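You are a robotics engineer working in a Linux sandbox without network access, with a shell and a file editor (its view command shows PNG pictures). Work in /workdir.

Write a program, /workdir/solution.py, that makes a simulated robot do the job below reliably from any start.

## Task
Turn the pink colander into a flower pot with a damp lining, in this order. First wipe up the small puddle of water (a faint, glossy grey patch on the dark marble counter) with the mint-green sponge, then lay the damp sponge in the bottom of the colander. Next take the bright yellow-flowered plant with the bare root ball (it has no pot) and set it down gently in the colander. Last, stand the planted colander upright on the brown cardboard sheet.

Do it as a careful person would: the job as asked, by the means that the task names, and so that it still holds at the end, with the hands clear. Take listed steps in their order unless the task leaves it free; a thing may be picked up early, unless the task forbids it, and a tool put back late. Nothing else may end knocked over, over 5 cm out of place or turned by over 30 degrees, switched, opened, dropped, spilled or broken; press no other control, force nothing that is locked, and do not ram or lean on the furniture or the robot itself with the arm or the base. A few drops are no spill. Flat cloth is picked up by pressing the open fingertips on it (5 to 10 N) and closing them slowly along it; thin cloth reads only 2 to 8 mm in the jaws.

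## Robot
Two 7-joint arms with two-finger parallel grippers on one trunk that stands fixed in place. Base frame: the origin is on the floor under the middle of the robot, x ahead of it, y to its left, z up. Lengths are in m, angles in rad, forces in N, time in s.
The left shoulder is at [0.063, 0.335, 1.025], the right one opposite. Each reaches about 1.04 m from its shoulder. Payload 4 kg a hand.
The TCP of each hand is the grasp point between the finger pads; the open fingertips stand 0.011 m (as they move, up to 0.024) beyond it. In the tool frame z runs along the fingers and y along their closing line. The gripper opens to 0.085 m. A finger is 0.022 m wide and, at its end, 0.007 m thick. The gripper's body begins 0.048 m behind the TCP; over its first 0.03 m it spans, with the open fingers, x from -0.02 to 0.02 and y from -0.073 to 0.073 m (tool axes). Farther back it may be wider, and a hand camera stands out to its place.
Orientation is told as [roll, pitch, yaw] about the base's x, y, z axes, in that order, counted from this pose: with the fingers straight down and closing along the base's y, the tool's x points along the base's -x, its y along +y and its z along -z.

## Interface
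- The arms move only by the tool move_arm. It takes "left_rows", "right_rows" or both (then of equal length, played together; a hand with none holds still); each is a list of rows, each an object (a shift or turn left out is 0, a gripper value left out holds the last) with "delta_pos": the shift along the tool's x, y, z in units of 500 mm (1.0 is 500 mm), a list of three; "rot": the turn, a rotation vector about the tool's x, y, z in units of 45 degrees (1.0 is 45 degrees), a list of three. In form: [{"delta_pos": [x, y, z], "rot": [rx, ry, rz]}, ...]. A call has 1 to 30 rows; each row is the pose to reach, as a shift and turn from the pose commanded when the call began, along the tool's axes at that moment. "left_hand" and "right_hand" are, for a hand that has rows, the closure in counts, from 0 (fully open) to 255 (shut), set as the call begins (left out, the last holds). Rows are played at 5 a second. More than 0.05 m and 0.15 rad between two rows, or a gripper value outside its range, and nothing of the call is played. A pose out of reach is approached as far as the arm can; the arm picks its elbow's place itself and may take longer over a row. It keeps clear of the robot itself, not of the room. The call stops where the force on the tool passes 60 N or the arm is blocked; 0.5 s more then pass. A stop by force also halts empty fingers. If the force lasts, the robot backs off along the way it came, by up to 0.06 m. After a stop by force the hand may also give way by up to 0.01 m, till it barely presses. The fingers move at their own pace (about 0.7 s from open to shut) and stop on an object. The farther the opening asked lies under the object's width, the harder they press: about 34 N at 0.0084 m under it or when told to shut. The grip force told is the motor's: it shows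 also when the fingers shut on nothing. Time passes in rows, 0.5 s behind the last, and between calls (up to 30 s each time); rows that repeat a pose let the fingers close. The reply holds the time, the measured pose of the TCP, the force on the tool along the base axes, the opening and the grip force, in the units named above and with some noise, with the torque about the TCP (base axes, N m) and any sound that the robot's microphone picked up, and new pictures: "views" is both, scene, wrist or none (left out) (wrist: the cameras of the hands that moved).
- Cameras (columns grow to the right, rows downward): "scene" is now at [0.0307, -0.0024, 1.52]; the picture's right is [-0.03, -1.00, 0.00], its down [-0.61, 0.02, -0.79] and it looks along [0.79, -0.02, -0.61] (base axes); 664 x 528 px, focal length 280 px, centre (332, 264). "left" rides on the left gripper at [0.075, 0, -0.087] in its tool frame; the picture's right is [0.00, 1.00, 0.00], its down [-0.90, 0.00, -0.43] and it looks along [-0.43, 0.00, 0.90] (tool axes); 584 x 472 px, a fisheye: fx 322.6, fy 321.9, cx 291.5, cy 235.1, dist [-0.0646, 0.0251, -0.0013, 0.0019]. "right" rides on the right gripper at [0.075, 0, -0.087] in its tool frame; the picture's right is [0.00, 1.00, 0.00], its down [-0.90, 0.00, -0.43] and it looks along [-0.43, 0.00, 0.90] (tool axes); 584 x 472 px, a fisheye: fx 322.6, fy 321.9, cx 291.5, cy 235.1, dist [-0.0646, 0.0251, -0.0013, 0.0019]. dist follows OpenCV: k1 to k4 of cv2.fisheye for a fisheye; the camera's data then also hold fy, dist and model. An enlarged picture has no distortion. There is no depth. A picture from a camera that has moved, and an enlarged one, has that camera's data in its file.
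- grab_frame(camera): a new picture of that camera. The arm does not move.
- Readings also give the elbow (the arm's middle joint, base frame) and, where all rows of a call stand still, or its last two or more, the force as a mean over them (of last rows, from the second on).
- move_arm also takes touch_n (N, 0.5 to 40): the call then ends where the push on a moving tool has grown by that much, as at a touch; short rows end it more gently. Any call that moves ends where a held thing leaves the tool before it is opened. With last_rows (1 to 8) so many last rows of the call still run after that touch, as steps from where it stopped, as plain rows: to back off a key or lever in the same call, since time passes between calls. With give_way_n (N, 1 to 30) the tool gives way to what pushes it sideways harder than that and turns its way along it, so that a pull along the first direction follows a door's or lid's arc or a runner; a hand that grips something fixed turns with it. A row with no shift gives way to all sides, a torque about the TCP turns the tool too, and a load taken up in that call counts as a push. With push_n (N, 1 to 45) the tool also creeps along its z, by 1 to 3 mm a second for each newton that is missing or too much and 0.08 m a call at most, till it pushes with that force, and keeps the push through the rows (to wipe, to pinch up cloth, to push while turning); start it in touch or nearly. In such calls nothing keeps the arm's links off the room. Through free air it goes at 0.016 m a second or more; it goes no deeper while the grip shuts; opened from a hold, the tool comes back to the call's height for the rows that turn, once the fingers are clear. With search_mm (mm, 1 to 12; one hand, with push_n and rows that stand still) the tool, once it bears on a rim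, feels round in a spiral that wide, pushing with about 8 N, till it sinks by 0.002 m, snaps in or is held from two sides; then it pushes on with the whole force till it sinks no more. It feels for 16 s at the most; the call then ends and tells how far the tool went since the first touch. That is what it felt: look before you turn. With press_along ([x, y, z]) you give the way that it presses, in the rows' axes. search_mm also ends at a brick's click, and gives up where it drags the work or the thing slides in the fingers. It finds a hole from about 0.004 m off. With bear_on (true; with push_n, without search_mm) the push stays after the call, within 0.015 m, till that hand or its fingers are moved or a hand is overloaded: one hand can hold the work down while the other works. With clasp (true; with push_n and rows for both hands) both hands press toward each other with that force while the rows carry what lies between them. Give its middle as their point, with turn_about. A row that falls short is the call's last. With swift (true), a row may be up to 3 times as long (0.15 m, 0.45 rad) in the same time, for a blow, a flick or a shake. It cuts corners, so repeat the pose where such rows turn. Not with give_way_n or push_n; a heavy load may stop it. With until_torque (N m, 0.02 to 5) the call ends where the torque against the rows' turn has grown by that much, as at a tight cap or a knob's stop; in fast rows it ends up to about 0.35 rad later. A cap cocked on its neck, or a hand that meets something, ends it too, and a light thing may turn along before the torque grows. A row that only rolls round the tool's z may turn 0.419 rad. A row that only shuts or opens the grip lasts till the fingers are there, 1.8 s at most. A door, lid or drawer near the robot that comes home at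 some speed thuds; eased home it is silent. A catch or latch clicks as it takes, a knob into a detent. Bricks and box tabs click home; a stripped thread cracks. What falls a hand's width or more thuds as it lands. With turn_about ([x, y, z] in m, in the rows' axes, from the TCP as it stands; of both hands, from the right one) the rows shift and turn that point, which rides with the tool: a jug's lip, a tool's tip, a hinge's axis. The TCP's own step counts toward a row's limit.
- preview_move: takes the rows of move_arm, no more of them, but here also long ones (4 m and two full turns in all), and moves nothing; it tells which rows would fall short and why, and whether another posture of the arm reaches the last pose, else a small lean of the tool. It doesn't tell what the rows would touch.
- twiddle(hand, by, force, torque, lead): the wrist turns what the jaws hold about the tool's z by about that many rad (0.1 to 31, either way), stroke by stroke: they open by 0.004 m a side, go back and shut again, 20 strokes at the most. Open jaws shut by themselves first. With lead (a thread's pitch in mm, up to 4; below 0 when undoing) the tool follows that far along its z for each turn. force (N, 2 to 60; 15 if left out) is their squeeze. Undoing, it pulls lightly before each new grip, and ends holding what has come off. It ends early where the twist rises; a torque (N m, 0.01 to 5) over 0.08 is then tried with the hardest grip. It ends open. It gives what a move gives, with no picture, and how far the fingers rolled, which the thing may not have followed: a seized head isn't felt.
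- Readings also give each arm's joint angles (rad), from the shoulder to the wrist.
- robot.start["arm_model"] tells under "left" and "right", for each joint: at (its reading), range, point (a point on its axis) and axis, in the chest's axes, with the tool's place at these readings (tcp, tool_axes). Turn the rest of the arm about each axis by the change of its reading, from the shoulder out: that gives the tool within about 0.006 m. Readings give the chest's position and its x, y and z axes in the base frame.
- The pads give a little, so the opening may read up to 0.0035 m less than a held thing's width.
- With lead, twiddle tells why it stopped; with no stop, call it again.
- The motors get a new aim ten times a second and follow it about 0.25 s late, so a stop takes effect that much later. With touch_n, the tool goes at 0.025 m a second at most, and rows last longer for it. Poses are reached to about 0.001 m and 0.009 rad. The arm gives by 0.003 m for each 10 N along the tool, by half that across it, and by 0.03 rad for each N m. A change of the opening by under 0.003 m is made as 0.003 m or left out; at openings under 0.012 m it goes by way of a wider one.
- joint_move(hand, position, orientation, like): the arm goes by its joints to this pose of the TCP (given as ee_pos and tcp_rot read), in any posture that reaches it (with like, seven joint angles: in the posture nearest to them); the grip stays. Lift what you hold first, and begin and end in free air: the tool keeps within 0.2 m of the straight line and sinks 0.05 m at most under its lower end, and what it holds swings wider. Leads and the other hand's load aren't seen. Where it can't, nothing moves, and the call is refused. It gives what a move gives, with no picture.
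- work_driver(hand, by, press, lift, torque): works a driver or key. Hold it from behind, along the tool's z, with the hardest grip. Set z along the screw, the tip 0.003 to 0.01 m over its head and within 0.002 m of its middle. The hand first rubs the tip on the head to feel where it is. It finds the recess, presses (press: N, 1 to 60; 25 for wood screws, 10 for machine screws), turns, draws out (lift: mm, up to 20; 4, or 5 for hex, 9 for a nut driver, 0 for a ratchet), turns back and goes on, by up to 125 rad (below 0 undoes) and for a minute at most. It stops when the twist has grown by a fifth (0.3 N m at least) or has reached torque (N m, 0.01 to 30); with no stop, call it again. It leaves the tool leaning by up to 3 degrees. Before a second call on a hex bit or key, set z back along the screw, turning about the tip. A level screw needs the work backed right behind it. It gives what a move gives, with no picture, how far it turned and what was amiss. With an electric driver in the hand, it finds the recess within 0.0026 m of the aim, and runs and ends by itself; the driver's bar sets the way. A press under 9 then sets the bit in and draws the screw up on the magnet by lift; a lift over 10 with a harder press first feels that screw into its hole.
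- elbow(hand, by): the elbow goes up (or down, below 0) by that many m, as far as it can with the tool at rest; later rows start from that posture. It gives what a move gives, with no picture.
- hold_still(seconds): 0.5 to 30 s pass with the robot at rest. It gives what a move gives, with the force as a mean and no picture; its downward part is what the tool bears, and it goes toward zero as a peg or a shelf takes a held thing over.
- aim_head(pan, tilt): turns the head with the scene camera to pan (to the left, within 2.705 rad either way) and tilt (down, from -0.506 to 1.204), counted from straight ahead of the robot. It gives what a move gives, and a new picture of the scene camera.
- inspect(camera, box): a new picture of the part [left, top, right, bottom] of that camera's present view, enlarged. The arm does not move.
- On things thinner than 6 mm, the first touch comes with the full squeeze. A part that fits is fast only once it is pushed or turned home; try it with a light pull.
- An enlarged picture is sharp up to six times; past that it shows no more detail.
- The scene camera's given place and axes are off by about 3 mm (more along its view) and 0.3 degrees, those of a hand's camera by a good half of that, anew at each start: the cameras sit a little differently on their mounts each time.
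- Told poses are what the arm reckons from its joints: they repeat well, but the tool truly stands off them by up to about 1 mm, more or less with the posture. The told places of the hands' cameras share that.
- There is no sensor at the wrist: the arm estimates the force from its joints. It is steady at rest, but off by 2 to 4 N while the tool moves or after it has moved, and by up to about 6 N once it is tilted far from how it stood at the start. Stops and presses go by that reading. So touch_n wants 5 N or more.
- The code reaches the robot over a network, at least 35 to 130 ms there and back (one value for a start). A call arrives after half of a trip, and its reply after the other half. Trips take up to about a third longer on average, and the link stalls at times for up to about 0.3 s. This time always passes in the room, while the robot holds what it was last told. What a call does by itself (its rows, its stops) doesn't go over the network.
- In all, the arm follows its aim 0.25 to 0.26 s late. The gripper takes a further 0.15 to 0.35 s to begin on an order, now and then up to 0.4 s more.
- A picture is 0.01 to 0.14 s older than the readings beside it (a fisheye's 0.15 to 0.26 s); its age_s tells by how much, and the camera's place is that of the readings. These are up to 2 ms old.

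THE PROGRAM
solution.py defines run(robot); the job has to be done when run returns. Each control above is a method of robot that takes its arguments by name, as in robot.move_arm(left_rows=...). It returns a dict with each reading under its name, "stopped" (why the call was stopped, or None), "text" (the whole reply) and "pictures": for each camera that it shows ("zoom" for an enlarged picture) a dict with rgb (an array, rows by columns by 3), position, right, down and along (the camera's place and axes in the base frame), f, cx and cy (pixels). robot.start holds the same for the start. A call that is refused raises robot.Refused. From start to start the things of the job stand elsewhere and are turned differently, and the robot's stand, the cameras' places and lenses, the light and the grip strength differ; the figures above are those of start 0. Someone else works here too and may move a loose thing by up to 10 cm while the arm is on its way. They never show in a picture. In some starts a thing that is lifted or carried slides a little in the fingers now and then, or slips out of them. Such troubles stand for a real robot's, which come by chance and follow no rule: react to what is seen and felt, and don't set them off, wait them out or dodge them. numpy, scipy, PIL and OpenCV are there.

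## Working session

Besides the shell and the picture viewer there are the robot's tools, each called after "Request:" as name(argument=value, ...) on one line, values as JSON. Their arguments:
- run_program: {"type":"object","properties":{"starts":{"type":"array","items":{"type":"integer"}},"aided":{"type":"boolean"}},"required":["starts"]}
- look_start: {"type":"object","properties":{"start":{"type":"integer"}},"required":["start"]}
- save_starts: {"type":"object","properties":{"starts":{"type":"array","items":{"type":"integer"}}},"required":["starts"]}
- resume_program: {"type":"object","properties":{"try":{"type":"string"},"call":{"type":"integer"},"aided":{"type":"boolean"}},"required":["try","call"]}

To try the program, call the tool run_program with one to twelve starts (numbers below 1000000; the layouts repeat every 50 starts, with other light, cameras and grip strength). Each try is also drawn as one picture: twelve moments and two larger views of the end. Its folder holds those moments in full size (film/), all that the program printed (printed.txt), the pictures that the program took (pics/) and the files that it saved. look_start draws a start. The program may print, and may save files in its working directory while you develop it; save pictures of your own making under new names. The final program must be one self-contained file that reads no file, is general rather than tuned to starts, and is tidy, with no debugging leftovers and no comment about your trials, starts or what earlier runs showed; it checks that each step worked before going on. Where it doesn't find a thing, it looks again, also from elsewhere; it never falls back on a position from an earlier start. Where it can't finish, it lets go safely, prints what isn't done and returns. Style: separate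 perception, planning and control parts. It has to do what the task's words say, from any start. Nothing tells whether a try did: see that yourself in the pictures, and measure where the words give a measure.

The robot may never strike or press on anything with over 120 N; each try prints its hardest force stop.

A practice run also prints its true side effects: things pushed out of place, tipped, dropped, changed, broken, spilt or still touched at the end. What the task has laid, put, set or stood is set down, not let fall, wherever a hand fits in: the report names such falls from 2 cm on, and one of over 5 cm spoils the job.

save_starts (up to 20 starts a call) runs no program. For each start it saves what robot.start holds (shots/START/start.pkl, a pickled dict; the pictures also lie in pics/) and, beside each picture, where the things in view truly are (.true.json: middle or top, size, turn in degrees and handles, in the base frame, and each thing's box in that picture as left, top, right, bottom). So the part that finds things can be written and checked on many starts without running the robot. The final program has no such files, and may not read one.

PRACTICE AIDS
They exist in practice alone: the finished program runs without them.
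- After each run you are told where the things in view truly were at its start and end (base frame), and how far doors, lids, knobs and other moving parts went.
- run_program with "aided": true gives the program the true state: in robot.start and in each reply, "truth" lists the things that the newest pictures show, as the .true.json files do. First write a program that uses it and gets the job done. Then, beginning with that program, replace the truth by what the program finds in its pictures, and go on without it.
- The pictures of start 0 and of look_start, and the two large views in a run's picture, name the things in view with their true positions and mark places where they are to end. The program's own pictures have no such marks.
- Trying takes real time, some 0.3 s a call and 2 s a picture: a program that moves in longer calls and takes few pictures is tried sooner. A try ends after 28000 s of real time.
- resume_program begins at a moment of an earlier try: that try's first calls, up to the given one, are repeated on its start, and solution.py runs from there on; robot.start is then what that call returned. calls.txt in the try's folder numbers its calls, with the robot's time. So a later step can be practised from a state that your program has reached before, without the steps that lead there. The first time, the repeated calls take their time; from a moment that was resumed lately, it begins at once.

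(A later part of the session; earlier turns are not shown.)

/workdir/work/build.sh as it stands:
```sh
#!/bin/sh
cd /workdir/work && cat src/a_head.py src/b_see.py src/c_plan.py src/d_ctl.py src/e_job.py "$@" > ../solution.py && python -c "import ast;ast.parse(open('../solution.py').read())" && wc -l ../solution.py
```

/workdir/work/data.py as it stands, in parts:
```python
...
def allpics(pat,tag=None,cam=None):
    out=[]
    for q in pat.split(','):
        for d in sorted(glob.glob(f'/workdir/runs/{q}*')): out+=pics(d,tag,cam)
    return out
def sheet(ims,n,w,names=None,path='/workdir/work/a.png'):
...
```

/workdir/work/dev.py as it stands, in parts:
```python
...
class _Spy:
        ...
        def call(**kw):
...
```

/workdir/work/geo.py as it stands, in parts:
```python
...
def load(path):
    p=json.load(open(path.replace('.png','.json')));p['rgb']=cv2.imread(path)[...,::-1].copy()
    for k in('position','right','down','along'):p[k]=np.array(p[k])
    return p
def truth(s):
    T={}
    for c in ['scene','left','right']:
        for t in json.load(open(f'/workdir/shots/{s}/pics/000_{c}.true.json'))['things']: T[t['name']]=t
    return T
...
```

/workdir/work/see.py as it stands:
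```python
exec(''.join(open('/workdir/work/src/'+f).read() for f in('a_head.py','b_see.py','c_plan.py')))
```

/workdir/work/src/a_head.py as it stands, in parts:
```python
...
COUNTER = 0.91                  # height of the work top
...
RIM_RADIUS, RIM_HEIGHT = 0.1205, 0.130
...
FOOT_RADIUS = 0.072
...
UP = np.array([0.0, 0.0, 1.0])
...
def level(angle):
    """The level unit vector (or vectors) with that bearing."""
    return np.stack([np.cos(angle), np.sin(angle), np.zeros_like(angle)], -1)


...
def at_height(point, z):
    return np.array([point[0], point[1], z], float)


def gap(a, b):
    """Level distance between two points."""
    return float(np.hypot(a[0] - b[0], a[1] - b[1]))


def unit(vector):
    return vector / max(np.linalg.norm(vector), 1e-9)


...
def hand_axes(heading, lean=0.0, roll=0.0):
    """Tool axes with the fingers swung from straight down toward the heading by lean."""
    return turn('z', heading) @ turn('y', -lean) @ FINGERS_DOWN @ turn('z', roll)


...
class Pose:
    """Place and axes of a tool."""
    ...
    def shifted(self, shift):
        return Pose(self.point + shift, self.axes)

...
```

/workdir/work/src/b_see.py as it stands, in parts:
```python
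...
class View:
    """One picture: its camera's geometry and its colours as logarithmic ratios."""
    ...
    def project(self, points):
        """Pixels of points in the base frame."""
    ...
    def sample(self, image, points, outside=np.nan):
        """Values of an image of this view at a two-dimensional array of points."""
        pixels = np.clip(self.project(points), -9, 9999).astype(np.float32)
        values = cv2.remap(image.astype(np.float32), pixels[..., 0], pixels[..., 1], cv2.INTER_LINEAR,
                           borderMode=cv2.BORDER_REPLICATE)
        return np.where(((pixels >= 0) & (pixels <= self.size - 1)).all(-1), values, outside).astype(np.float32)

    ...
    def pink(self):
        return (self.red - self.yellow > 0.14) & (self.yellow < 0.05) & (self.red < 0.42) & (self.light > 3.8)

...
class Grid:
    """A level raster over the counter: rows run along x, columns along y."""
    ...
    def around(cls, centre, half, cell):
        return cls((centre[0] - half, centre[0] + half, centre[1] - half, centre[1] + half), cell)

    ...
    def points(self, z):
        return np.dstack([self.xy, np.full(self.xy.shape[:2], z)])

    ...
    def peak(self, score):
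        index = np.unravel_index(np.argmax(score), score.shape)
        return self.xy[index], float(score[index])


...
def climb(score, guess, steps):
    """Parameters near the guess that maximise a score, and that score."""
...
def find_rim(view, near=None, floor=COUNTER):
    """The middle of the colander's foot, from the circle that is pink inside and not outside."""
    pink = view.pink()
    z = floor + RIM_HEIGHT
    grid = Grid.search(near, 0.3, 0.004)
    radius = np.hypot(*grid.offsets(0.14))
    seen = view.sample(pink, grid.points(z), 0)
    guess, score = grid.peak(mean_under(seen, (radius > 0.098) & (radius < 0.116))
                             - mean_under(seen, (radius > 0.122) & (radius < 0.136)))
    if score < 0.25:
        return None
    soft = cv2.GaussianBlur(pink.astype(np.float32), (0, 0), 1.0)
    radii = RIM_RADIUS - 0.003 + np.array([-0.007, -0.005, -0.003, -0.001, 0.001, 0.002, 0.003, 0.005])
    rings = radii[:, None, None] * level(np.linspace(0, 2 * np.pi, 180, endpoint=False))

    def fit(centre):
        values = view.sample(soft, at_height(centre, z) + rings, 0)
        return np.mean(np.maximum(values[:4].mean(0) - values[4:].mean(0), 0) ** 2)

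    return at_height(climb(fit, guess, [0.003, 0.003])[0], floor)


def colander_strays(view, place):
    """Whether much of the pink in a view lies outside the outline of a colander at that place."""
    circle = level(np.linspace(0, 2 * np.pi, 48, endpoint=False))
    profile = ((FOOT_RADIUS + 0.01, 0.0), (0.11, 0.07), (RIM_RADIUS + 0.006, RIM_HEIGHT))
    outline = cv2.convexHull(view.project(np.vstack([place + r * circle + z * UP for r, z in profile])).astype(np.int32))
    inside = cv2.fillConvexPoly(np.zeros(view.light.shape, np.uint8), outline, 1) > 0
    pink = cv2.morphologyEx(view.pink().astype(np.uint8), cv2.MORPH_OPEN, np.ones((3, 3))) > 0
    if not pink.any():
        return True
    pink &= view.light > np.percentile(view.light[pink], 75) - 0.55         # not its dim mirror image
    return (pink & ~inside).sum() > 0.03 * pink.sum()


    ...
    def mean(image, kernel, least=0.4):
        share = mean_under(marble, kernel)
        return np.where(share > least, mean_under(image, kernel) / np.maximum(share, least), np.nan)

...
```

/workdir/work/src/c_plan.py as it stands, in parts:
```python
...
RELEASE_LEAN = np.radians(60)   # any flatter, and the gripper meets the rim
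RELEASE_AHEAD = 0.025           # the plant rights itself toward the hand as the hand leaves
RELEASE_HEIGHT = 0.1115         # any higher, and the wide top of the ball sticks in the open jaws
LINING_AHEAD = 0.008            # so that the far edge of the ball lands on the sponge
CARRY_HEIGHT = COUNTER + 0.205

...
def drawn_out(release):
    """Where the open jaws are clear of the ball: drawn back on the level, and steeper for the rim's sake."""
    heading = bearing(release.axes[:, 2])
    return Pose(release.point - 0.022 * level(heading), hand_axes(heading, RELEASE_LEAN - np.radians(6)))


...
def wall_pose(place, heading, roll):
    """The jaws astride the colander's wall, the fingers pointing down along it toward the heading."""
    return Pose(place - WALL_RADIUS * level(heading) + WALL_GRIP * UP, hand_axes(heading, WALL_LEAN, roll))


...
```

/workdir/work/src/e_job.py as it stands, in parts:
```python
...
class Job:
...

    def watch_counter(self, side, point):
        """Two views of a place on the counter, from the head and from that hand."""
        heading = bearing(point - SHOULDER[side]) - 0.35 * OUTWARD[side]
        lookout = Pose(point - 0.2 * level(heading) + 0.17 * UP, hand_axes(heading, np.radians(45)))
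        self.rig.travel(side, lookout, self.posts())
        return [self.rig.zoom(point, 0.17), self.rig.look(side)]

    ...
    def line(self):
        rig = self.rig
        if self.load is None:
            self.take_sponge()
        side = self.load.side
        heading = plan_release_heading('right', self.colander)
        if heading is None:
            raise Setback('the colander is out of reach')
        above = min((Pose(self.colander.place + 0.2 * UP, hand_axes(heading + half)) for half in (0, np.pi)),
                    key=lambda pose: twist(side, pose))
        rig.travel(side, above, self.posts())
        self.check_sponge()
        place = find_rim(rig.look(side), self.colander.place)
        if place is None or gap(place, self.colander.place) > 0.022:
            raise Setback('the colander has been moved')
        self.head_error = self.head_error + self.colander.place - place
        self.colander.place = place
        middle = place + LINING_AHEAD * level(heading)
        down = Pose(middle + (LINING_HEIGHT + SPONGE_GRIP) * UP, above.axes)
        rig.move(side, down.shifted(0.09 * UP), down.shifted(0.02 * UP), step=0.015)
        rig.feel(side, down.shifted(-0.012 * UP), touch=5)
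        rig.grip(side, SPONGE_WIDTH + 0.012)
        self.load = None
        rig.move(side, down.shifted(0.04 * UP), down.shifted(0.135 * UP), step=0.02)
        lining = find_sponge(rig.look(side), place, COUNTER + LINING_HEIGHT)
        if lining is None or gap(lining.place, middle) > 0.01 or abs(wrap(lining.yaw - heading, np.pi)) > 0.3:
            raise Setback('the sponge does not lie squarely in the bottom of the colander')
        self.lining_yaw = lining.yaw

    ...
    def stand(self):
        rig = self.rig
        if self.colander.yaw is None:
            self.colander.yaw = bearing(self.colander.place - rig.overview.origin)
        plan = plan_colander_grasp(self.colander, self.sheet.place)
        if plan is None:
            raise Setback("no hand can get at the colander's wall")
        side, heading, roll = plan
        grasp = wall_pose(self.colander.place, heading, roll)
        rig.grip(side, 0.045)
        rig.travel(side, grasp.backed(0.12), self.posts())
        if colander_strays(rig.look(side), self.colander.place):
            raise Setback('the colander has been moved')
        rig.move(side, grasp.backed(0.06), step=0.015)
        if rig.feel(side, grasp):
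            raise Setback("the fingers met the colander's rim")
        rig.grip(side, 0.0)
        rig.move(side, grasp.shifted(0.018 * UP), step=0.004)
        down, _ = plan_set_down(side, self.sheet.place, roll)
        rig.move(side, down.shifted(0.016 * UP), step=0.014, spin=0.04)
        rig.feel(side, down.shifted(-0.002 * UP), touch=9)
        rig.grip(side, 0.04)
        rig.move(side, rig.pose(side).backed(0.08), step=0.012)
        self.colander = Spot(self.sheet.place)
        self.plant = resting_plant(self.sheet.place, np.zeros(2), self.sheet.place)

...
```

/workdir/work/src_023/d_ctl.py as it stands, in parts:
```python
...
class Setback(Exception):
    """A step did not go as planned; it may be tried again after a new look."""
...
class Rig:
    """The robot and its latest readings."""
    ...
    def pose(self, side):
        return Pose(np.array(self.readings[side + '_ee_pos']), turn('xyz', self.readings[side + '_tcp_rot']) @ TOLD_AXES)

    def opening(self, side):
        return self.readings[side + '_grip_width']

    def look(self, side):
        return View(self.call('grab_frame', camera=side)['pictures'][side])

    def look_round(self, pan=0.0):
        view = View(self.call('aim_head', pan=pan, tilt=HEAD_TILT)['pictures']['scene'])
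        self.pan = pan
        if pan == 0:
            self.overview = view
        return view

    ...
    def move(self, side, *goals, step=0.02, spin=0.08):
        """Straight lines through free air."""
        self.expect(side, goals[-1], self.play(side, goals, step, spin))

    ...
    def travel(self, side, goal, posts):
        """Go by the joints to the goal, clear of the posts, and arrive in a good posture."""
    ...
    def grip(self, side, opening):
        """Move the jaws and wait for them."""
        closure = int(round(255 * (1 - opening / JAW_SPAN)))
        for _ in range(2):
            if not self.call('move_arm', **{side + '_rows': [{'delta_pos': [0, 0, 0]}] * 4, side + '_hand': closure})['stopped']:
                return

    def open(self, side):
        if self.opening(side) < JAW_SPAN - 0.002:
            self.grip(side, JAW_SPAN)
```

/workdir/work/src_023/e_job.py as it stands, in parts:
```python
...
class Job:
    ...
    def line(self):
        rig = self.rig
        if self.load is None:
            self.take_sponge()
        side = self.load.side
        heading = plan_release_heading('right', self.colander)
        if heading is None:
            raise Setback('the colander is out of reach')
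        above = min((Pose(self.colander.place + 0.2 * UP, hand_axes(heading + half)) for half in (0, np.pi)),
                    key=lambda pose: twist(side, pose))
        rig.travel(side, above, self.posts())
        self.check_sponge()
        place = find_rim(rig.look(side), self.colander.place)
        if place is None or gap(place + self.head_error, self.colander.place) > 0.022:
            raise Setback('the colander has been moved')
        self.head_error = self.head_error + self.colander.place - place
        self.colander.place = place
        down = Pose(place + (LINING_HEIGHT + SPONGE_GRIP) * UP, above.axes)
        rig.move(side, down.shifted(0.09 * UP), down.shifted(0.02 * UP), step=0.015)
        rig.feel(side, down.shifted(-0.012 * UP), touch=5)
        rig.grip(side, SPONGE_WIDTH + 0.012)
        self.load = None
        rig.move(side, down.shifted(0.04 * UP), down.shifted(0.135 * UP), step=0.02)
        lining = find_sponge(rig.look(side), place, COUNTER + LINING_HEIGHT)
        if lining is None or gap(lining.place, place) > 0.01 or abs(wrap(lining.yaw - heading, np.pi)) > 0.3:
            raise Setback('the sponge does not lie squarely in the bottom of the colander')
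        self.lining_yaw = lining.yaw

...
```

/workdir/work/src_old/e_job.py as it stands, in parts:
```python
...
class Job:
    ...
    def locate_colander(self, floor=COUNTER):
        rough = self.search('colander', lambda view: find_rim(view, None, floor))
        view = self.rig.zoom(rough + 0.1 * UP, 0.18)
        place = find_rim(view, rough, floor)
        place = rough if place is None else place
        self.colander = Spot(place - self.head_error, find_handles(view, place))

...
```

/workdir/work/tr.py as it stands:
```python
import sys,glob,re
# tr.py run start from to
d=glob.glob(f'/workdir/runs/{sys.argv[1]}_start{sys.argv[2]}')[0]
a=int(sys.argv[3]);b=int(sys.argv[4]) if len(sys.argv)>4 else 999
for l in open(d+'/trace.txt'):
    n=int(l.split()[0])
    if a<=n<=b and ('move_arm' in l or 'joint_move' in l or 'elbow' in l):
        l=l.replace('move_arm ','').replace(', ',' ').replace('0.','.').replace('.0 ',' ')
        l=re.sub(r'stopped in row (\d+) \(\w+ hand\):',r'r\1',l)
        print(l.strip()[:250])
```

```bash
cd /workdir && for s in 0 1 2 4 5; do echo == $s; python work/tr.py 024 $s 66 | grep -E ' (pot|stand) [lr] ' | sed 's/q \[[^]]*\]//' | tail -12 | cut -d' ' -f1,3- ; done
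```

```text
== 0
73 pot r [.4788 -.2292 1.0977] F [3.7 .3 -1.1] w .0852 g .1  | co[.539 -.148 .976] -82 t0 ye[.568 -.135 1.085] -116 t3
75 pot r [.467 -.2458 1.1986] F [1.9  -.3] w .0852 g .2  | co[.539 -.148 .976] -82 t0 ye[.568 -.135 1.085] -116 t3
88 stand l [.2187 .6865 1.2799] F [.3 2.3 .9] w .0452 g   | co[.539 -.148 .976] -82 t0 ye[.568 -.135 1.085] -116 t3
92 stand l [.413 -.0931 1.0635] F [-.5 .4 1.5] w .0452 g   | co[.539 -.148 .976] -82 t0 ye[.568 -.135 1.085] -116 t3
93 stand l [.4334 -.1015 1.008] F [-1.6 .4 2.3] w .0452 g .1  | co[.539 -.148 .976] -82 t0 ye[.568 -.135 1.085] -116 t3
94 stand l [.4334 -.1025 1.0109] F [-1 1.1 7.5] w .004 g 31  | co[.529 -.143 .978] -81 t1 ye[.527 -.229 1.055] -128 t53
95 stand l [.4323 -.1021 1.0231] F [-.6 1.1 -5.0] w .0044 g 3.7  | co[.527 -.144 .99] -82 t2 ye[.524 -.231 1.067] -129 t53
96 stand l [.7899 .054 1.0287] F [-.6 1.3 -5.3] w .0044 g 3.9  | co[.885 .012 .996] -82 t2 ye[.882 -.074 1.073] -128 t53
97 stand l [.7944 .0553 1.027] F [-.5 -.3 -5.5] w .0044 g 31.3  | co[.89 .015 .993] -81 t1 ye[.888 -.072 1.07] -128 t53
98 stand l [.7942 .0558 1.0145] F [.9 1.7 -1.2] w .004 g 31.6  | co[.89 .016 .981] -81 t2 ye[.888 -.071 1.059] -127 t53 STOP r6 the force on the tool changed by as much as was asked; the c
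99 stand l [.7924 .0569 1.0127] F [ .6 1.4] w .04 g   | co[.889 .017 .98] -8 t0 ye[.891 -.07 1.056] -131 t52
100 stand l [.7655 .0666 1.0863] F [-1.2 -.4 1.2] w .04 g   | co[.889 .017 .98] -8 t0 ye[.891 -.07 1.056] -131 t52
== 1
75 pot r [.5388 -.1107 1.0464] F [1.7 .7 .8] w .0851 g   | co[.555 -.087 .976] -172 t0 ye[.581 -.053 1.086] -4 t4
76 pot r [.4964 -.1709 1.0979] F [1.2 -1.8 1.7] w .0851 g .3  | co[.555 -.087 .976] -172 t0 ye[.581 -.053 1.086] -4 t4
78 pot r [.4859 -.1864 1.1988] F [1.5 -.4 -.8] w .0851 g   | co[.555 -.087 .976] -172 t0 ye[.581 -.053 1.086] -4 t4
90 stand l [.2187 .6865 1.28] F [.6 1.4 -.1] w .0452 g .1  | co[.555 -.087 .976] -172 t0 ye[.581 -.053 1.086] -4 t4
94 stand l [.4624 -.0002 1.0633] F [-2.2 -.3 .1] w .0452 g .2  | co[.555 -.087 .976] -172 t0 ye[.581 -.053 1.086] -4 t4
95 stand l [.4794 -.0166 1.0079] F [-1 .7 .5] w .0452 g .1  | co[.555 -.087 .976] -172 t0 ye[.581 -.053 1.086] -4 t4
96 stand l [.4792 -.0162 1.0081] F [-1.6 .1 1.4] w .0049 g 34.5  | co[.553 -.087 .977] -173 t1 ye[.51 -.134 1.069] -53 t52
97 stand l [.4792 -.0163 1.0255] F [-.9 .5 -8.5] w .0049 g 35  | co[.554 -.087 .996] -172 t2 ye[.509 -.133 1.088] -52 t53
98 stand l [.8145 .1161 1.0288] F [-1.6 .8 -9.2] w .0049 g 35.2  | co[.913 .087 .999] -145 t2 ye[.894 .025 1.091] -25 t53
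99 stand l [.8152 .1171 1.0115] F [.2 .6 -5.0] w .0049 g 35.1  | co[.914 .088 .981] -145 t1 ye[.895 .027 1.073] -25 t52
100 stand l [.815 .1184 1.0083] F [-.1  -.2] w .0399 g   | co[.914 .088 .98] -145 t0 ye[.899 .027 1.072] -24 t52
101 stand l [.7848 .1265 1.0829] F [-1.7 -.8 -1.5] w .0399 g .1  | co[.914 .088 .98] -145 t0 ye[.899 .027 1.072] -24 t52
== 2
75 pot r [.4074 -.1539 1.0984] F [-.3 2.1 -.2] w .0853 g .1  | co[.442 -.059 .976] -89 t0 ye[.422 -.046 1.08] 55 t9
77 pot r [.4007 -.173 1.1983] F [-.2 1.7 .0] w .0853 g   | co[.442 -.059 .976] -89 t0 ye[.422 -.046 1.08] 55 t9
91 stand l [.2186 .6863 1.2796] F [-.4 -.6 .3] w .0452 g   | co[.442 -.059 .976] -89 t0 ye[.422 -.046 1.08] 55 t9
95 stand l [.3172 -.0375 1.0626] F [-.9 .2 2.4] w .0452 g .1  | co[.442 -.059 .976] -89 t0 ye[.422 -.046 1.08] 55 t9
96 stand l [.3402 -.0418 1.009] F [.4 3 1.7] w .0452 g   | co[.442 -.059 .976] -89 t0 ye[.425 -.048 1.08] 55 t9
97 stand l [.3396 -.0416 1.009] F [-.6 4.6 1.8] w .0036 g 17.1  | co[.44 -.06 .977] -9 t1 ye[.422 -.049 1.081] 54 t10
98 stand l [.3399 -.0429 1.0254] F [-.3 2.3 -6.4] w .0052 g 2.1  | co[.44 -.063 .99] -91 t1 ye[.427 -.053 1.095] 53 t9
99 stand l [.6877 .1583 1.0292] F [.4 .4 -6.5] w .0052 g 18.8  | co[.788 .135 .994] -92 t1 ye[.774 .146 1.099] 52 t9
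100 stand l [.7491 .1943 1.0255] F [-.5 1.5 -5.9] w .0052 g 19.4  | co[.849 .172 .989] -92 t2 ye[.837 .182 1.094] 52 t9
101 stand l [.7492 .1947 1.0125] F [-.3 .6 -1.5] w .0044 g 18.1  | co[.85 .171 .98] -92 t0 ye[.834 .182 1.084] 52 t9
102 stand l [.7481 .1943 1.0111] F [-1.4 1.8 1.9] w .04 g .1  | co[.85 .172 .98] -92 t0 ye[.834 .183 1.084] 52 t9
103 stand l [.7191 .2003 1.0833] F [-2.5 .6 1.8] w .04 g .1  | co[.85 .172 .98] -92 t0 ye[.834 .183 1.084] 52 t9
== 4
77 pot r [.448 -.0543 1.0979] F [.7 -1.1 .6] w .0851 g   | co[.507 .029 .976] -81 t0 ye[.508 .051 1.082] -2 t8
79 pot r [.4362 -.0714 1.1981] F [-1.2 -.2 -2.1] w .0851 g .1  | co[.507 .029 .976] -81 t0 ye[.508 .051 1.082] -2 t8
93 stand l [.2185 .6864 1.2795] F [-.9 -1.4 .5] w .0451 g   | co[.507 .029 .976] -81 t0 ye[.508 .051 1.082] -2 t8
97 stand l [.3804 .0444 1.0624] F [-.4 -2.1 -.2] w .0451 g .2  | co[.507 .029 .976] -81 t0 ye[.508 .051 1.082] -2 t8
98 stand l [.4038 .0403 1.008] F [-1.6 -.1 .0] w .0451 g .1  | co[.507 .029 .976] -81 t0 ye[.508 .051 1.082] -2 t8
99 stand l [.4033 .0405 1.0082] F [-1.5 1 -.3] w .0048 g 39.1  | co[.505 .027 .977] -82 t1 ye[.503 .044 1.084] -3 t11
100 stand l [.4045 .0401 1.026] F [-.4 -1.4 -7.3] w .0048 g 38.9  | co[.507 .025 .998] -82 t2 ye[.503 .043 1.104] -3 t11
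101 stand l [.7616 .2104 1.0246] F [-.4 -2.1 -8.6] w .0048 g 38.8  | co[.864 .194 .995] -83 t2 ye[.861 .212 1.101] -4 t11
102 stand l [.7908 .2203 1.0293] F [.3 -2.3 -7.4] w .0048 g 38.5  | co[.893 .203 1.0] -84 t2 ye[.89 .221 1.106] -5 t11
103 stand l [.79 .2218 1.0111] F [.2 -.1 -3.1] w .0048 g 38.4  | co[.892 .206 .981] -83 t1 ye[.889 .224 1.087] -4 t11
104 stand l [.7884 .2221 1.01] F [-.5 -1.3 -.7] w .04 g .1  | co[.891 .205 .98] -83 t0 ye[.892 .223 1.086] -4 t10
105 stand l [.7594 .2265 1.0819] F [.4 -2.5 -1.2] w .04 g .1  | co[.891 .205 .98] -83 t0 ye[.892 .223 1.086] -4 t10
== 5
74 pot r [.5382 -.209 1.0458] F [1.5 1.7 -1.4] w .0852 g .1  | co[.556 -.185 .976] -3 t0 ye[.57 -.176 1.088] 152 t8
75 pot r [.4932 -.2652 1.0986] F [2.1 2.1 -2.4] w .0852 g   | co[.556 -.185 .976] -3 t0 ye[.57 -.176 1.087] 152 t7
77 pot r [.4813 -.2819 1.1985] F [1.3 2.5 -1.4] w .0852 g .1  | co[.556 -.185 .976] -3 t0 ye[.57 -.176 1.087] 152 t7
90 stand r [.2185 -.6859 1.2803] F [-.7  1.0] w .0453 g   | co[.556 -.185 .976] -3 t0 ye[.57 -.176 1.087] 152 t7
94 stand r [.4821 -.2898 1.0637] F [1.1 .3 1.6] w .0453 g .1  | co[.556 -.185 .976] -3 t0 ye[.57 -.176 1.087] 152 t7
95 stand r [.4958 -.2712 1.008] F [.5 -.3 -.3] w .0453 g .1  | co[.556 -.185 .976] -3 t0 ye[.57 -.176 1.087] 152 t7
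96 stand r [.4955 -.2707 1.0084] F [-1.2 .7 2.9] w .0039 g 31  | co[.557 -.188 .977] -5 t1 ye[.55 -.204 1.079] 15 t10
97 stand r [.4961 -.2716 1.0252] F [.2 1 -7.3] w .0045 g 31.2  | co[.559 -.189 .996] -5 t2 ye[.551 -.207 1.097] 15 t11
98 stand r [.7806 -.0678 1.0276] F [.7 2.2 -8.4] w .0045 g 31  | co[.879 -.036 .997] -4 t2 ye[.863 -.046 1.098] 115 t11
99 stand r [.7818 -.0664 1.0119] F [-1.4 1 -2.2] w .0045 g 3.8  | co[.88 -.035 .981] -4 t1 ye[.864 -.045 1.083] 115 t11
100 stand r [.7812 -.0661 1.0097] F [-.2 .1 -.2] w .0399 g   | co[.881 -.033 .98] -4 t0 ye[.867 -.041 1.081] 115 t9
101 stand r [.7519 -.0774 1.0823] F [.6 .6 -.3] w .0399 g .1  | co[.881 -.033 .98] -4 t0 ye[.867 -.041 1.081] 115 t9
```

```bash
cd /workdir/work && cat > x2.py <<'E'
def _run(robot):
    rig=Rig(robot);s='right';H=np.radians(55)
    def col():
        t=SPY.truth['colander'];return np.array([t['centre'],*t['handles']])
    rig.look_round()
    c=at_height(col()[0],COUNTER)
    rig.travel(s,Pose(c+.22*UP,hand_axes(H,np.radians(60))),[(c[0],c[1],.13,1.05)])
    for e in (24,27,30,33,36):
        o=f'{e}:'
        for ahead in (.032,.024,.016,.008,0.,-.008):
            th=np.radians(e);c0=col();c=at_height(c0[0],COUNTER)
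            zf=1.042+.0537/np.cos(th)-np.tan(th)*(.118+ahead)
            P=lambda z:Pose(at_height(c+ahead*level(H),z),hand_axes(H,np.pi/2-th))
            rig.move(s,P(zf+.012),P(zf+.004),step=.015)
            z=zf+.004
            while z>zf-.025:
                z-=.002
                rig.move(s,P(z))
                if abs(col()-c0).max()>.0015:break
            zz=rig.pose(s).point[2]
            o+=f' a{ahead*1000:.0f} z{zz:.4f}({(zz-zf)*1000:.0f})'
            rig.move(s,P(zf+.012),step=.004)
        print(o)
E
./build.sh dev.py x2.py; grep -n "line" ../runs/024_start0/trace.txt | tail -2 | cut -c1-80
```

```text
1254 ../solution.py
43:43 85.9 line move_arm r [0.5425, -0.14, 1.1099] F [-0.5, -0.8, -1.5] w 0.0764
44:44 None line grab_frame
```

Request:
resume_program(try="024_start0", call=44, aided=true)

```text
start 0: the program ran to its end; ended at 374 s after 275 calls; force stops 0; side effects: none; picture: runs/025_start0/film.png
truly, at the start (base frame, m): mint sponge middle [0.55, -0.42, 0.922]; colander middle [0.539, -0.148, 0.976], turned -82.0 degrees; yellow kalanchoe middle [0.723, 0.355, 1.023], turned -126.0 degrees; spray card top [0.908, 0.007, 0.913], turned 177.0 degrees
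truly, at the end (base frame, m): mint sponge middle [0.514, -0.179, 0.963]; colander middle [0.512, -0.185, 0.976], turned -80.0 degrees; yellow kalanchoe middle [0.723, 0.355, 1.023], turned -126.0 degrees; spray card top [0.908, 0.007, 0.913], turned 177.0 degrees; cream kalanchoe middle [0.551, 0.648, 1.032], turned 90.0 degrees
24: a32 z1.0146(-19) a24 z1.0222(-15) a16 z1.0352(-6) a8 z1.0390(-6) a0 z1.0470(-1) a-8 z1.0470(-5)
27: a32 z1.0051(-21) a24 z1.0144(-16) a16 z1.0283(-6) a8 z1.0306(-7) a0 z1.0367(-5) a-8 z1.0402(-6)
30: a32 z0.9939(-24) a24 z1.0043(-18) a16 z1.0212(-5) a8 z1.0286(-3) a0 z1.0333(-3) a-8 z1.0343(-6)
33: a32 z0.9856(-23) a24 z0.9957(-18) a16 z1.0114(-8) a8 z1.0177(-7) a0 z1.0236(-6) a-8 z1.0311(-3)
36: a32 z0.9776(-22) a24 z0.9852(-20) a16 z1.0059(-5) a8 z1.0158(-1) a0 z1.0198(-3) a-8 z1.0250(-3)
END min[0.514, -0.179, 0.963] tNone col[0.512, -0.185, 0.976] t0 yel[0.723, 0.355, 1.023] t0
```

```bash
cd /workdir/work && cat > st.py <<'E'
import json,glob,sys,numpy as np
# plant and sponge state along the sponge's long axis
def state(T):
    C=np.array(T['mint sponge']['corners']);co=np.array(T['colander']['centre']);p=T['yellow kalanchoe']
    e=sorted([(C[1]+C[2]-C[0]-C[3])/2,(C[2]+C[3]-C[0]-C[1])/2],key=np.linalg.norm)
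    u=e[1]/np.linalg.norm(e[1]);w=e[0]/np.linalg.norm(e[0])
    if u[:2]@[.57,.82]<0:u=-u
    if np.cross(u,w)[2]<0:w=-w
    m=C.mean(0);y=np.radians(p['yaw']);ax=np.array(p['centre'])+[.015*np.sin(y),-.015*np.cos(y),0]
    U=u*[1,1,0];W=w*[1,1,0]
    return f"sp off {(m-co)@U*1e3:.0f},{(m-co)@W*1e3:.0f} z{(m[2]-co[2]+.976):.3f} tilt {-np.degrees(u[2]):.0f},{-np.degrees(w[2]):.0f} | pl mid {(ax-co)@U*1e3:.0f},{(ax-co)@W*1e3:.0f} z{p['centre'][2]-co[2]+.976:.3f} t{p['tilt']} rel{(np.degrees(np.arctan2(u[1],u[0]))-p['yaw'])%360:.0f}"
if __name__=='__main__':
  for d in sorted(sum([glob.glob(f'/workdir/runs/{a}*') for a in sys.argv[1:]],[])):
    last=None
    for e in json.load(open(d+'/piclog.json')):
        T=e['truth']
        if e['tag'].split('.')[0] not in('wipe',) and 'yellow kalanchoe' in T and 'mint sponge' in T and np.linalg.norm(np.subtract(T['mint sponge']['centre'],T['colander']['centre']))<.05:
            s=state(T)
            if np.linalg.norm(np.subtract(T['yellow kalanchoe']['centre'],T['colander']['centre']))>.15: s=s.split('|')[0]
            if s!=last: print(d[-10:],e['n'],s)
            last=s
E
python st.py 024 023_start6 021_start[125]
```

```text
021_start1 38 sp off 0,-1 z0.963 tilt 1,2 
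021_start1 59 sp off 0,-1 z0.958 tilt 5,1 | pl mid 39,-4 z1.076 t19 rel98
021_start1 73 sp off 0,-2 z0.956 tilt 2,-1 | pl mid 1,2 z1.080 t2 rel98
021_start1 75 sp off 1,-1 z0.956 tilt 2,-2 | pl mid 1,1 z1.081 t2 rel98
021_start1 81 sp off -0,-1 z0.954 tilt -0,0 | pl mid 2,0 z1.080 t1 rel98
021_start2 38 sp off 0,-0 z0.963 tilt 1,1 
021_start2 59 sp off -0,-0 z0.956 tilt 2,-3 | pl mid 2,5 z1.080 t3 rel358
021_start2 73 sp off -0,1 z0.955 tilt 1,-2 | pl mid 3,-3 z1.081 t1 rel359
021_start2 76 sp off -1,1 z0.954 tilt 1,-2 | pl mid 3,-5 z1.081 t2 rel358
021_start2 81 sp off 0,-1 z0.956 tilt 2,-3 | pl mid 2,5 z1.079 t3 rel358
021_start5 38 sp off 0,1 z0.962 tilt 1,1 
021_start5 59 sp off 0,1 z0.958 tilt 5,1 | pl mid 42,2 z1.087 t18 rel258
021_start5 73 sp off 1,1 z0.954 tilt -3,-0 | pl mid -6,-3 z1.078 t6 rel259
021_start5 75 sp off 2,1 z0.955 tilt -2,-1 | pl mid -5,-3 z1.079 t6 rel259
021_start5 81 sp off 0,1 z0.954 tilt -0,-0 | pl mid -1,-2 z1.079 t4 rel259
023_start6 44 sp off -1,2 z0.963 tilt 2,0 
023_start6 72 sp off -2,2 z0.960 tilt 5,3 | pl mid 42,2 z1.087 t17 rel261
024_start0 44 sp off 7,2 z0.963 tilt -3,0 
024_start0 74 sp off 7,3 z0.958 tilt 1,-0 | pl mid 25,-2 z1.085 t3 rel172
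024_start0 104 sp off 7,1 z0.957 tilt 1,0 | pl mid -70,-34 z1.052 t52 rel188
024_start1 45 sp off 10,-0 z0.963 tilt -5,1 
024_start1 77 sp off 9,-0 z0.959 tilt -0,1 | pl mid 28,-1 z1.086 t4 rel95
024_start1 105 sp off 12,-0 z0.956 tilt -4,-3 | pl mid -77,10 z1.068 t52 rel106
024_start2 44 sp off 8,-1 z0.963 tilt -4,1 
024_start2 76 sp off 7,-1 z0.958 tilt 1,2 | pl mid 1,9 z1.080 t9 rel14
024_start2 107 sp off 7,-1 z0.958 tilt 1,1 | pl mid -0,5 z1.080 t9 rel14
024_start4 44 sp off 8,-1 z0.963 tilt -3,2 
024_start4 78 sp off 7,-1 z0.958 tilt 1,2 | pl mid 6,3 z1.082 t8 rel58
024_start4 109 sp off 8,-1 z0.958 tilt 1,1 | pl mid 2,2 z1.082 t10 rel57
024_start5 44 sp off 6,0 z0.963 tilt -3,1 
024_start5 76 sp off 5,0 z0.958 tilt 2,1 | pl mid 30,-4 z1.087 t7 rel261
024_start5 105 sp off 6,0 z0.955 tilt -1,-3 | pl mid -1,-1 z1.077 t9 rel261
024_start6 44 sp off 6,2 z0.963 tilt -3,0 
024_start6 76 sp off 5,2 z0.958 tilt 2,-0 | pl mid 31,-5 z1.087 t7 rel263
```

```bash
cd /workdir/work && sed -n '/^def state/,/^if __name__/p' st.py | sed '$d' > stf.py && cat > x3.py <<'E'
def _run(robot):
    rig=Rig(robot);s='left'
    last=None
    def show(tag):
        nonlocal last
        T=SPY.truth;o=state(T)+f" co{T['colander']['centre']} t{T['colander']['tilt']}"
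        if o!=last:print(tag,rig.readings['t'],rig.opening(s),o)
        last=o
    rig.look_round();show('start')
    rig.grip(s,.02);show('g20')
    h=rig.pose(s);d=unit(at_height(h.axes[:,2],0))
    for k in range(1,13):
        rig.move(s,h.shifted(.001*k*d));show(f'push{k}')
    rig.call('hold_still',seconds=3);show('wait')
    rig.move(s,h.shifted(.003*d));show('back')
    rig.call('move_arm',left_rows=[{'delta_pos':[0,0,-.0006]}],left_hand=255);show('shut')
    for k in range(8):
        rig.call('grab_frame',camera='scene');show('poll')
    rig.call('hold_still',seconds=3);show('wait')
E
./build.sh dev.py stf.py x3.py
```

```text
1259 ../solution.py
```

Request:
resume_program(try="024_start1", call=95, aided=true)

```text
start 1: the program ran to its end; ended at 213 s after 26 calls; force stops 0; side effects: colander is still touched; picture: runs/026_start1/film.png
truly, at the start (base frame, m): mint sponge middle [0.55, -0.37, 0.922]; colander middle [0.555, -0.087, 0.976], turned -172.0 degrees; yellow kalanchoe middle [0.505, 0.403, 1.023], turned -51.0 degrees; spray card top [0.921, 0.084, 0.913], turned -86.0 degrees
truly, at the end (base frame, m): mint sponge middle [0.563, -0.08, 0.959]; colander middle [0.556, -0.09, 0.977], turned -173.0 degrees; yellow kalanchoe middle [0.528, -0.147, 1.07], turned -36.0 degrees; spray card top [0.921, 0.084, 0.913], turned -86.0 degrees; rain boot middle [0.28, -0.95, 1.096], turned -70.0 degrees; lid middle [0.51, -0.8, 1.087], turned 90.0 degrees; spray paint can middle [0.51, -0.8, 0.998], turned 90.0 degrees
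start 191.8 0.0452 sp off 9,-0 z0.959 tilt -0,1 | pl mid 28,-1 z1.086 t4 rel95 co[0.555, -0.087, 0.976] t0
push8 200.1 0.0205 sp off 10,-0 z0.958 tilt -1,1 | pl mid -35,-4 z1.084 t27 rel95 co[0.555, -0.087, 0.976] t0
push9 200.8 0.0205 sp off 12,0 z0.956 tilt -4,-4 | pl mid -77,-13 z1.068 t52 rel90 co[0.555, -0.087, 0.976] t0
push10 201.6 0.0205 sp off 12,0 z0.956 tilt -4,-4 | pl mid -77,-11 z1.068 t52 rel90 co[0.557, -0.089, 0.976] t0
push12 203.1 0.0205 sp off 12,1 z0.956 tilt -4,-4 | pl mid -76,-11 z1.068 t52 rel90 co[0.559, -0.091, 0.976] t0
wait 206.7 0.0205 sp off 12,0 z0.956 tilt -4,-4 | pl mid -76,-11 z1.068 t52 rel90 co[0.559, -0.091, 0.976] t0
shut 208.9 0.0046 sp off 12,-1 z0.956 tilt -5,-2 | pl mid -77,-11 z1.069 t52 rel90 co[0.556, -0.09, 0.977] t1
poll 208.9 0.0046 sp off 12,-1 z0.956 tilt -5,-3 | pl mid -77,-11 z1.069 t52 rel90 co[0.556, -0.09, 0.977] t1
poll 208.9 0.0046 sp off 12,-1 z0.956 tilt -5,-2 | pl mid -77,-11 z1.069 t52 rel90 co[0.556, -0.09, 0.977] t1
poll 208.9 0.0046 sp off 12,-1 z0.956 tilt -5,-3 | pl mid -77,-11 z1.069 t52 rel90 co[0.556, -0.09, 0.977] t1
poll 208.9 0.0046 sp off 12,-1 z0.956 tilt -5,-2 | pl mid -77,-11 z1.069 t52 rel90 co[0.556, -0.09, 0.977] t1
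END min[0.563, -0.08, 0.959] tNone col[0.556, -0.09, 0.977] t1 yel[0.528, -0.147, 1.07] t52
```

```bash
cd /workdir/work && for s in 1 5 2 7; do python tr.py 021 $s 58 73 | grep -oE 'ye.*' | uniq | tr '\n' ' '; echo; done; cat > t3.py <<'E'
from data import *
exec(open('see.py').read())
ims=[];names=[]
for p in allpics('024'):
    T=p['truth']
    if not(p['tag']=='stand' or (p['tag']=='survey' and p['cam']=='zoom') or (p['tag']=='line')):continue
    v=View(p);place=at_height(T['colander']['centre'],COUNTER)
    r=find_rim(v,place)
    if p['tag']!='line' or r is not None: print(p['run'][-1],p['tag'],p['cam'],None if r is None else ((r-place)*1000)[:2].round(), end='; ')
    if p['tag']!='stand':continue
    print(colander_strays(v,place))
    circle = level(np.linspace(0, 2 * np.pi, 48, endpoint=False))
    rings = [place + radius * circle + z * UP for radius, z in ((FOOT_RADIUS + 0.01, 0.0), (0.11, 0.07), (RIM_RADIUS + 0.006, RIM_HEIGHT))]
    outline = cv2.convexHull(v.project(np.vstack(rings)).astype(np.int32))
    im=p['rgb'].copy();pink=cv2.morphologyEx(v.pink().astype(np.uint8), cv2.MORPH_OPEN, np.ones((3, 3))) > 0
    pink &= v.light > np.percentile(v.light[pink], 75) - 0.55
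    im[pink]=(255,0,255);cv2.polylines(im,[outline],True,(0,255,0),1)
    ims.append(im);names.append(p['run']+p['tag'][:5])
sheet(ims,3,400,names)
E
python t3.py
```

```text
ye[.59 -.046 1.076] -42 t19 ye[.564 -.075 1.081] -43 t1 ye[.563 -.075 1.101] -43 t2 
ye[.574 -.162 1.087] 156 t18 ye[.551 -.205 1.08] 154 t5 ye[.55 -.205 1.099] 154 t6 
ye[.425 -.047 1.08] 63 t3 ye[.423 -.049 1.08] 61 t3 ye[.43 -.053 1.094] 61 t1 
ye[.452 -.093 1.08] 76 t1 
0 survey zoom [ 4. -1.]; 0 survey zoom [ 4. -1.]; 0 line right [-1.  2.]; 0 line right [-1.  2.]; 0 survey zoom [ 4. -0.]; 0 survey zoom [-4.  7.]; 0 stand left [2. 1.]; False
0 survey zoom [12. -1.]; 1 survey zoom [1. 1.]; 1 survey zoom [1. 1.]; 1 line right [0. 1.]; 1 line right [1. 1.]; 1 survey zoom [1. 1.]; 1 survey zoom [1. 0.]; 1 stand left [ 1. -1.]; False
1 survey zoom [9. 2.]; 2 survey zoom [-1.  4.]; 2 survey zoom [-1.  4.]; 2 line right [0. 0.]; 2 line right [-0.  0.]; 2 survey zoom [-1.  4.]; 2 survey zoom [-2.  3.]; 2 stand left [-2. -0.]; False
2 survey zoom [7. 4.]; 4 survey zoom [-2.  2.]; 4 survey zoom [-2.  2.]; 4 line right [-0. -1.]; 4 line right [-0. -1.]; 4 survey zoom [-2.  2.]; 4 survey zoom [-2.  1.]; 4 stand left [ 0. -1.]; False
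4 survey zoom [5. 5.]; 5 survey zoom [5. 1.]; 5 survey zoom [5. 1.]; 5 line right [-1. -1.]; 5 line right [-1. -1.]; 5 survey zoom [5. 1.]; 5 survey zoom [5. 1.]; 5 stand right [-2.  1.]; False
5 survey zoom [12.  1.]; 6 survey zoom [-5. -1.]; 6 survey zoom [-5. -2.]; 6 line right [-3.  0.]; 6 line right [-3.  1.]; 6 survey zoom [-5. -2.]; 6 survey zoom [-47.  23.]; 6 stand left [-0. -1.]; False
```

View /workdir/work/a.png

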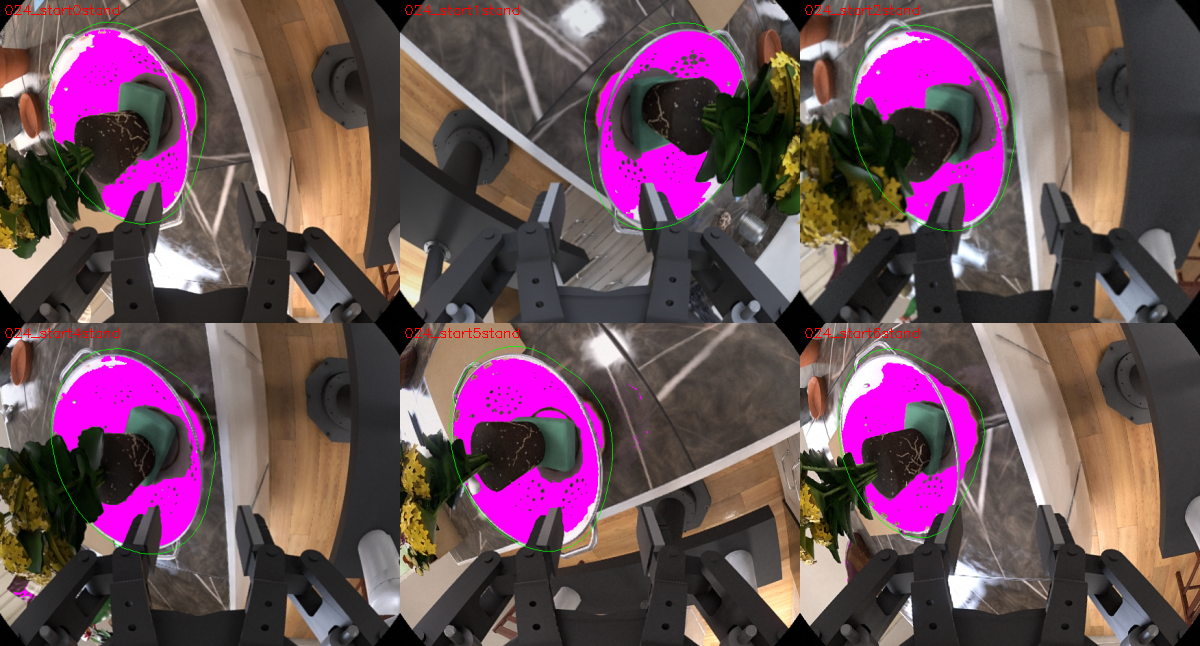

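```bash
cd /workdir/work && cat > ed.py <<'E'
def sub(f,a,b):
    s=open('/workdir/work/src/'+f).read(); assert s.count(a)==1,(f,a,s.count(a)); open('/workdir/work/src/'+f,'w').write(s.replace(a,b))
def between(f,a,b,new):
    s=open('/workdir/work/src/'+f).read(); assert s.count(a)==1,(f,a,s.count(a)); i=s.index(a); j=s.index(b,i+1) if b else len(s); open('/workdir/work/src/'+f,'w').write(s[:i]+new+s[j:])
E
python - <<'E'
from ed import *
between('b_see.py',"    radii = RIM_RADIUS - 0.003 +","def colander_strays",'''    radii = RIM_RADIUS - 0.003 + np.array([-0.007, -0.005, -0.003, -0.001, 0.001, 0.002, 0.003, 0.005])
    rings = (radii[:, None, None] * level(np.linspace(0, 2 * np.pi, 120, endpoint=False))).reshape(-1, 3)

    def fit(centres):
        values = view.sample(soft, np.reshape(centres, (-1, 1, 3)) + rings, 0).reshape(-1, 2, 4, 120).mean(2)
        return np.mean(np.maximum(values[:, 0] - values[:, 1], 0) ** 2, 1)

    nearby = Grid.around(guess, 0.07, 0.004)
    guess, _ = nearby.peak(fit(nearby.points(z)).reshape(nearby.xy.shape[:2]))
    return at_height(climb(lambda centre: fit(at_height(centre, z))[0], guess, [0.003, 0.003])[0], floor)


''')
sub('c_plan.py',"RELEASE_AHEAD = 0.025 ","RELEASE_AHEAD = 0.022 ")
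sub('c_plan.py',"RELEASE_HEIGHT = 0.1115 ","RELEASE_HEIGHT = 0.1105 ")
sub('c_plan.py',"LINING_AHEAD = 0.008            # so that the far edge of the ball lands on the sponge\n","")
sub('c_plan.py',"return Pose(release.point - 0.022 * level(heading), hand_axes(heading, RELEASE_LEAN - np.radians(6)))","return Pose(release.point - 0.022 * level(heading) + 0.002 * UP, hand_axes(heading, RELEASE_LEAN - np.radians(6)))")
sub('e_job.py',"        middle = place + LINING_AHEAD * level(heading)\n        down = Pose(middle +","        down = Pose(place +")
sub('e_job.py',"gap(lining.place, middle)","gap(lining.place, place)")
sub('e_job.py','''        if colander_strays(rig.look(side), self.colander.place):
            raise Setback('the colander has been moved')
''','''        grasp = wall_pose(self.locate_colander(side), heading, roll)
''')
sub('e_job.py','''        place = find_rim(rig.look(side), self.colander.place)
        if place is None or gap(place, self.colander.place) > 0.022:
            raise Setback('the colander has been moved')
        self.head_error = self.head_error + self.colander.place - place
        self.colander.place = place
''','''        expected = self.colander.place
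        place = self.locate_colander(side)
        self.head_error = self.head_error + expected - place
''')
sub('e_job.py','''    def watch_counter(''','''    def locate_colander(self, side):
        """The colander's exact place, from a hand over it."""
        expected = self.colander.place
        place = find_rim(self.rig.look(side), expected, expected[2])
        if place is None or gap(place, expected) > 0.022:
            raise Setback('the colander has been moved')
        self.colander.place = place
        return place

    def watch_counter(''')
E
cat > t3.py <<'E'
from data import *
exec(open('see.py').read())
import time
E={}
for p in allpics('024,023,021'):
    T=p['truth']
    if 'colander' not in T: continue
    k='wrist' if p['tag'] in('stand','line.locate_colander') and p['cam']!='zoom' else 'zoom' if p['tag'].endswith(('survey','locate_colander')) and p['cam']=='zoom' else 'scene' if p['cam']=='scene' and 'survey' in p['tag'] else None
    if not k: continue
    v=View(p);c=T['colander']['centre'];place=at_height(c,COUNTER+(.003 if c[2]>.978 else 0))
    t=time.time();r=find_rim(v,None if k=='scene' else place,place[2])
    inside=gap(T['yellow kalanchoe']['centre'],c)<.12
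    E.setdefault((k,inside),[]).append(999 if r is None else round(gap(r,place)*1000))
for k in E: print(k,sorted(E[k])[::-1][:14],len(E[k]))
print(time.time()-t)
E
python t3.py; ./build.sh dev.py
```

```text
('scene', False) [10, 9, 8, 8, 8, 7, 7, 7, 7, 7, 7, 6, 6, 6] 36
('zoom', False) [8, 8, 6, 6, 6, 6, 6, 6, 6, 6, 6, 5, 5, 5] 44
('scene', True) [20, 15, 7, 5, 5, 5, 4, 4, 4, 4, 4, 3, 3, 2] 15
('zoom', True) [13, 9, 7, 7, 7, 5, 5, 5, 5, 5, 5, 4, 4, 4] 23
('wrist', True) [142, 138, 108, 78, 40, 28, 25, 23, 20, 5, 4, 2, 2, 2] 24
0.08533668518066406
1237 ../solution.py
```

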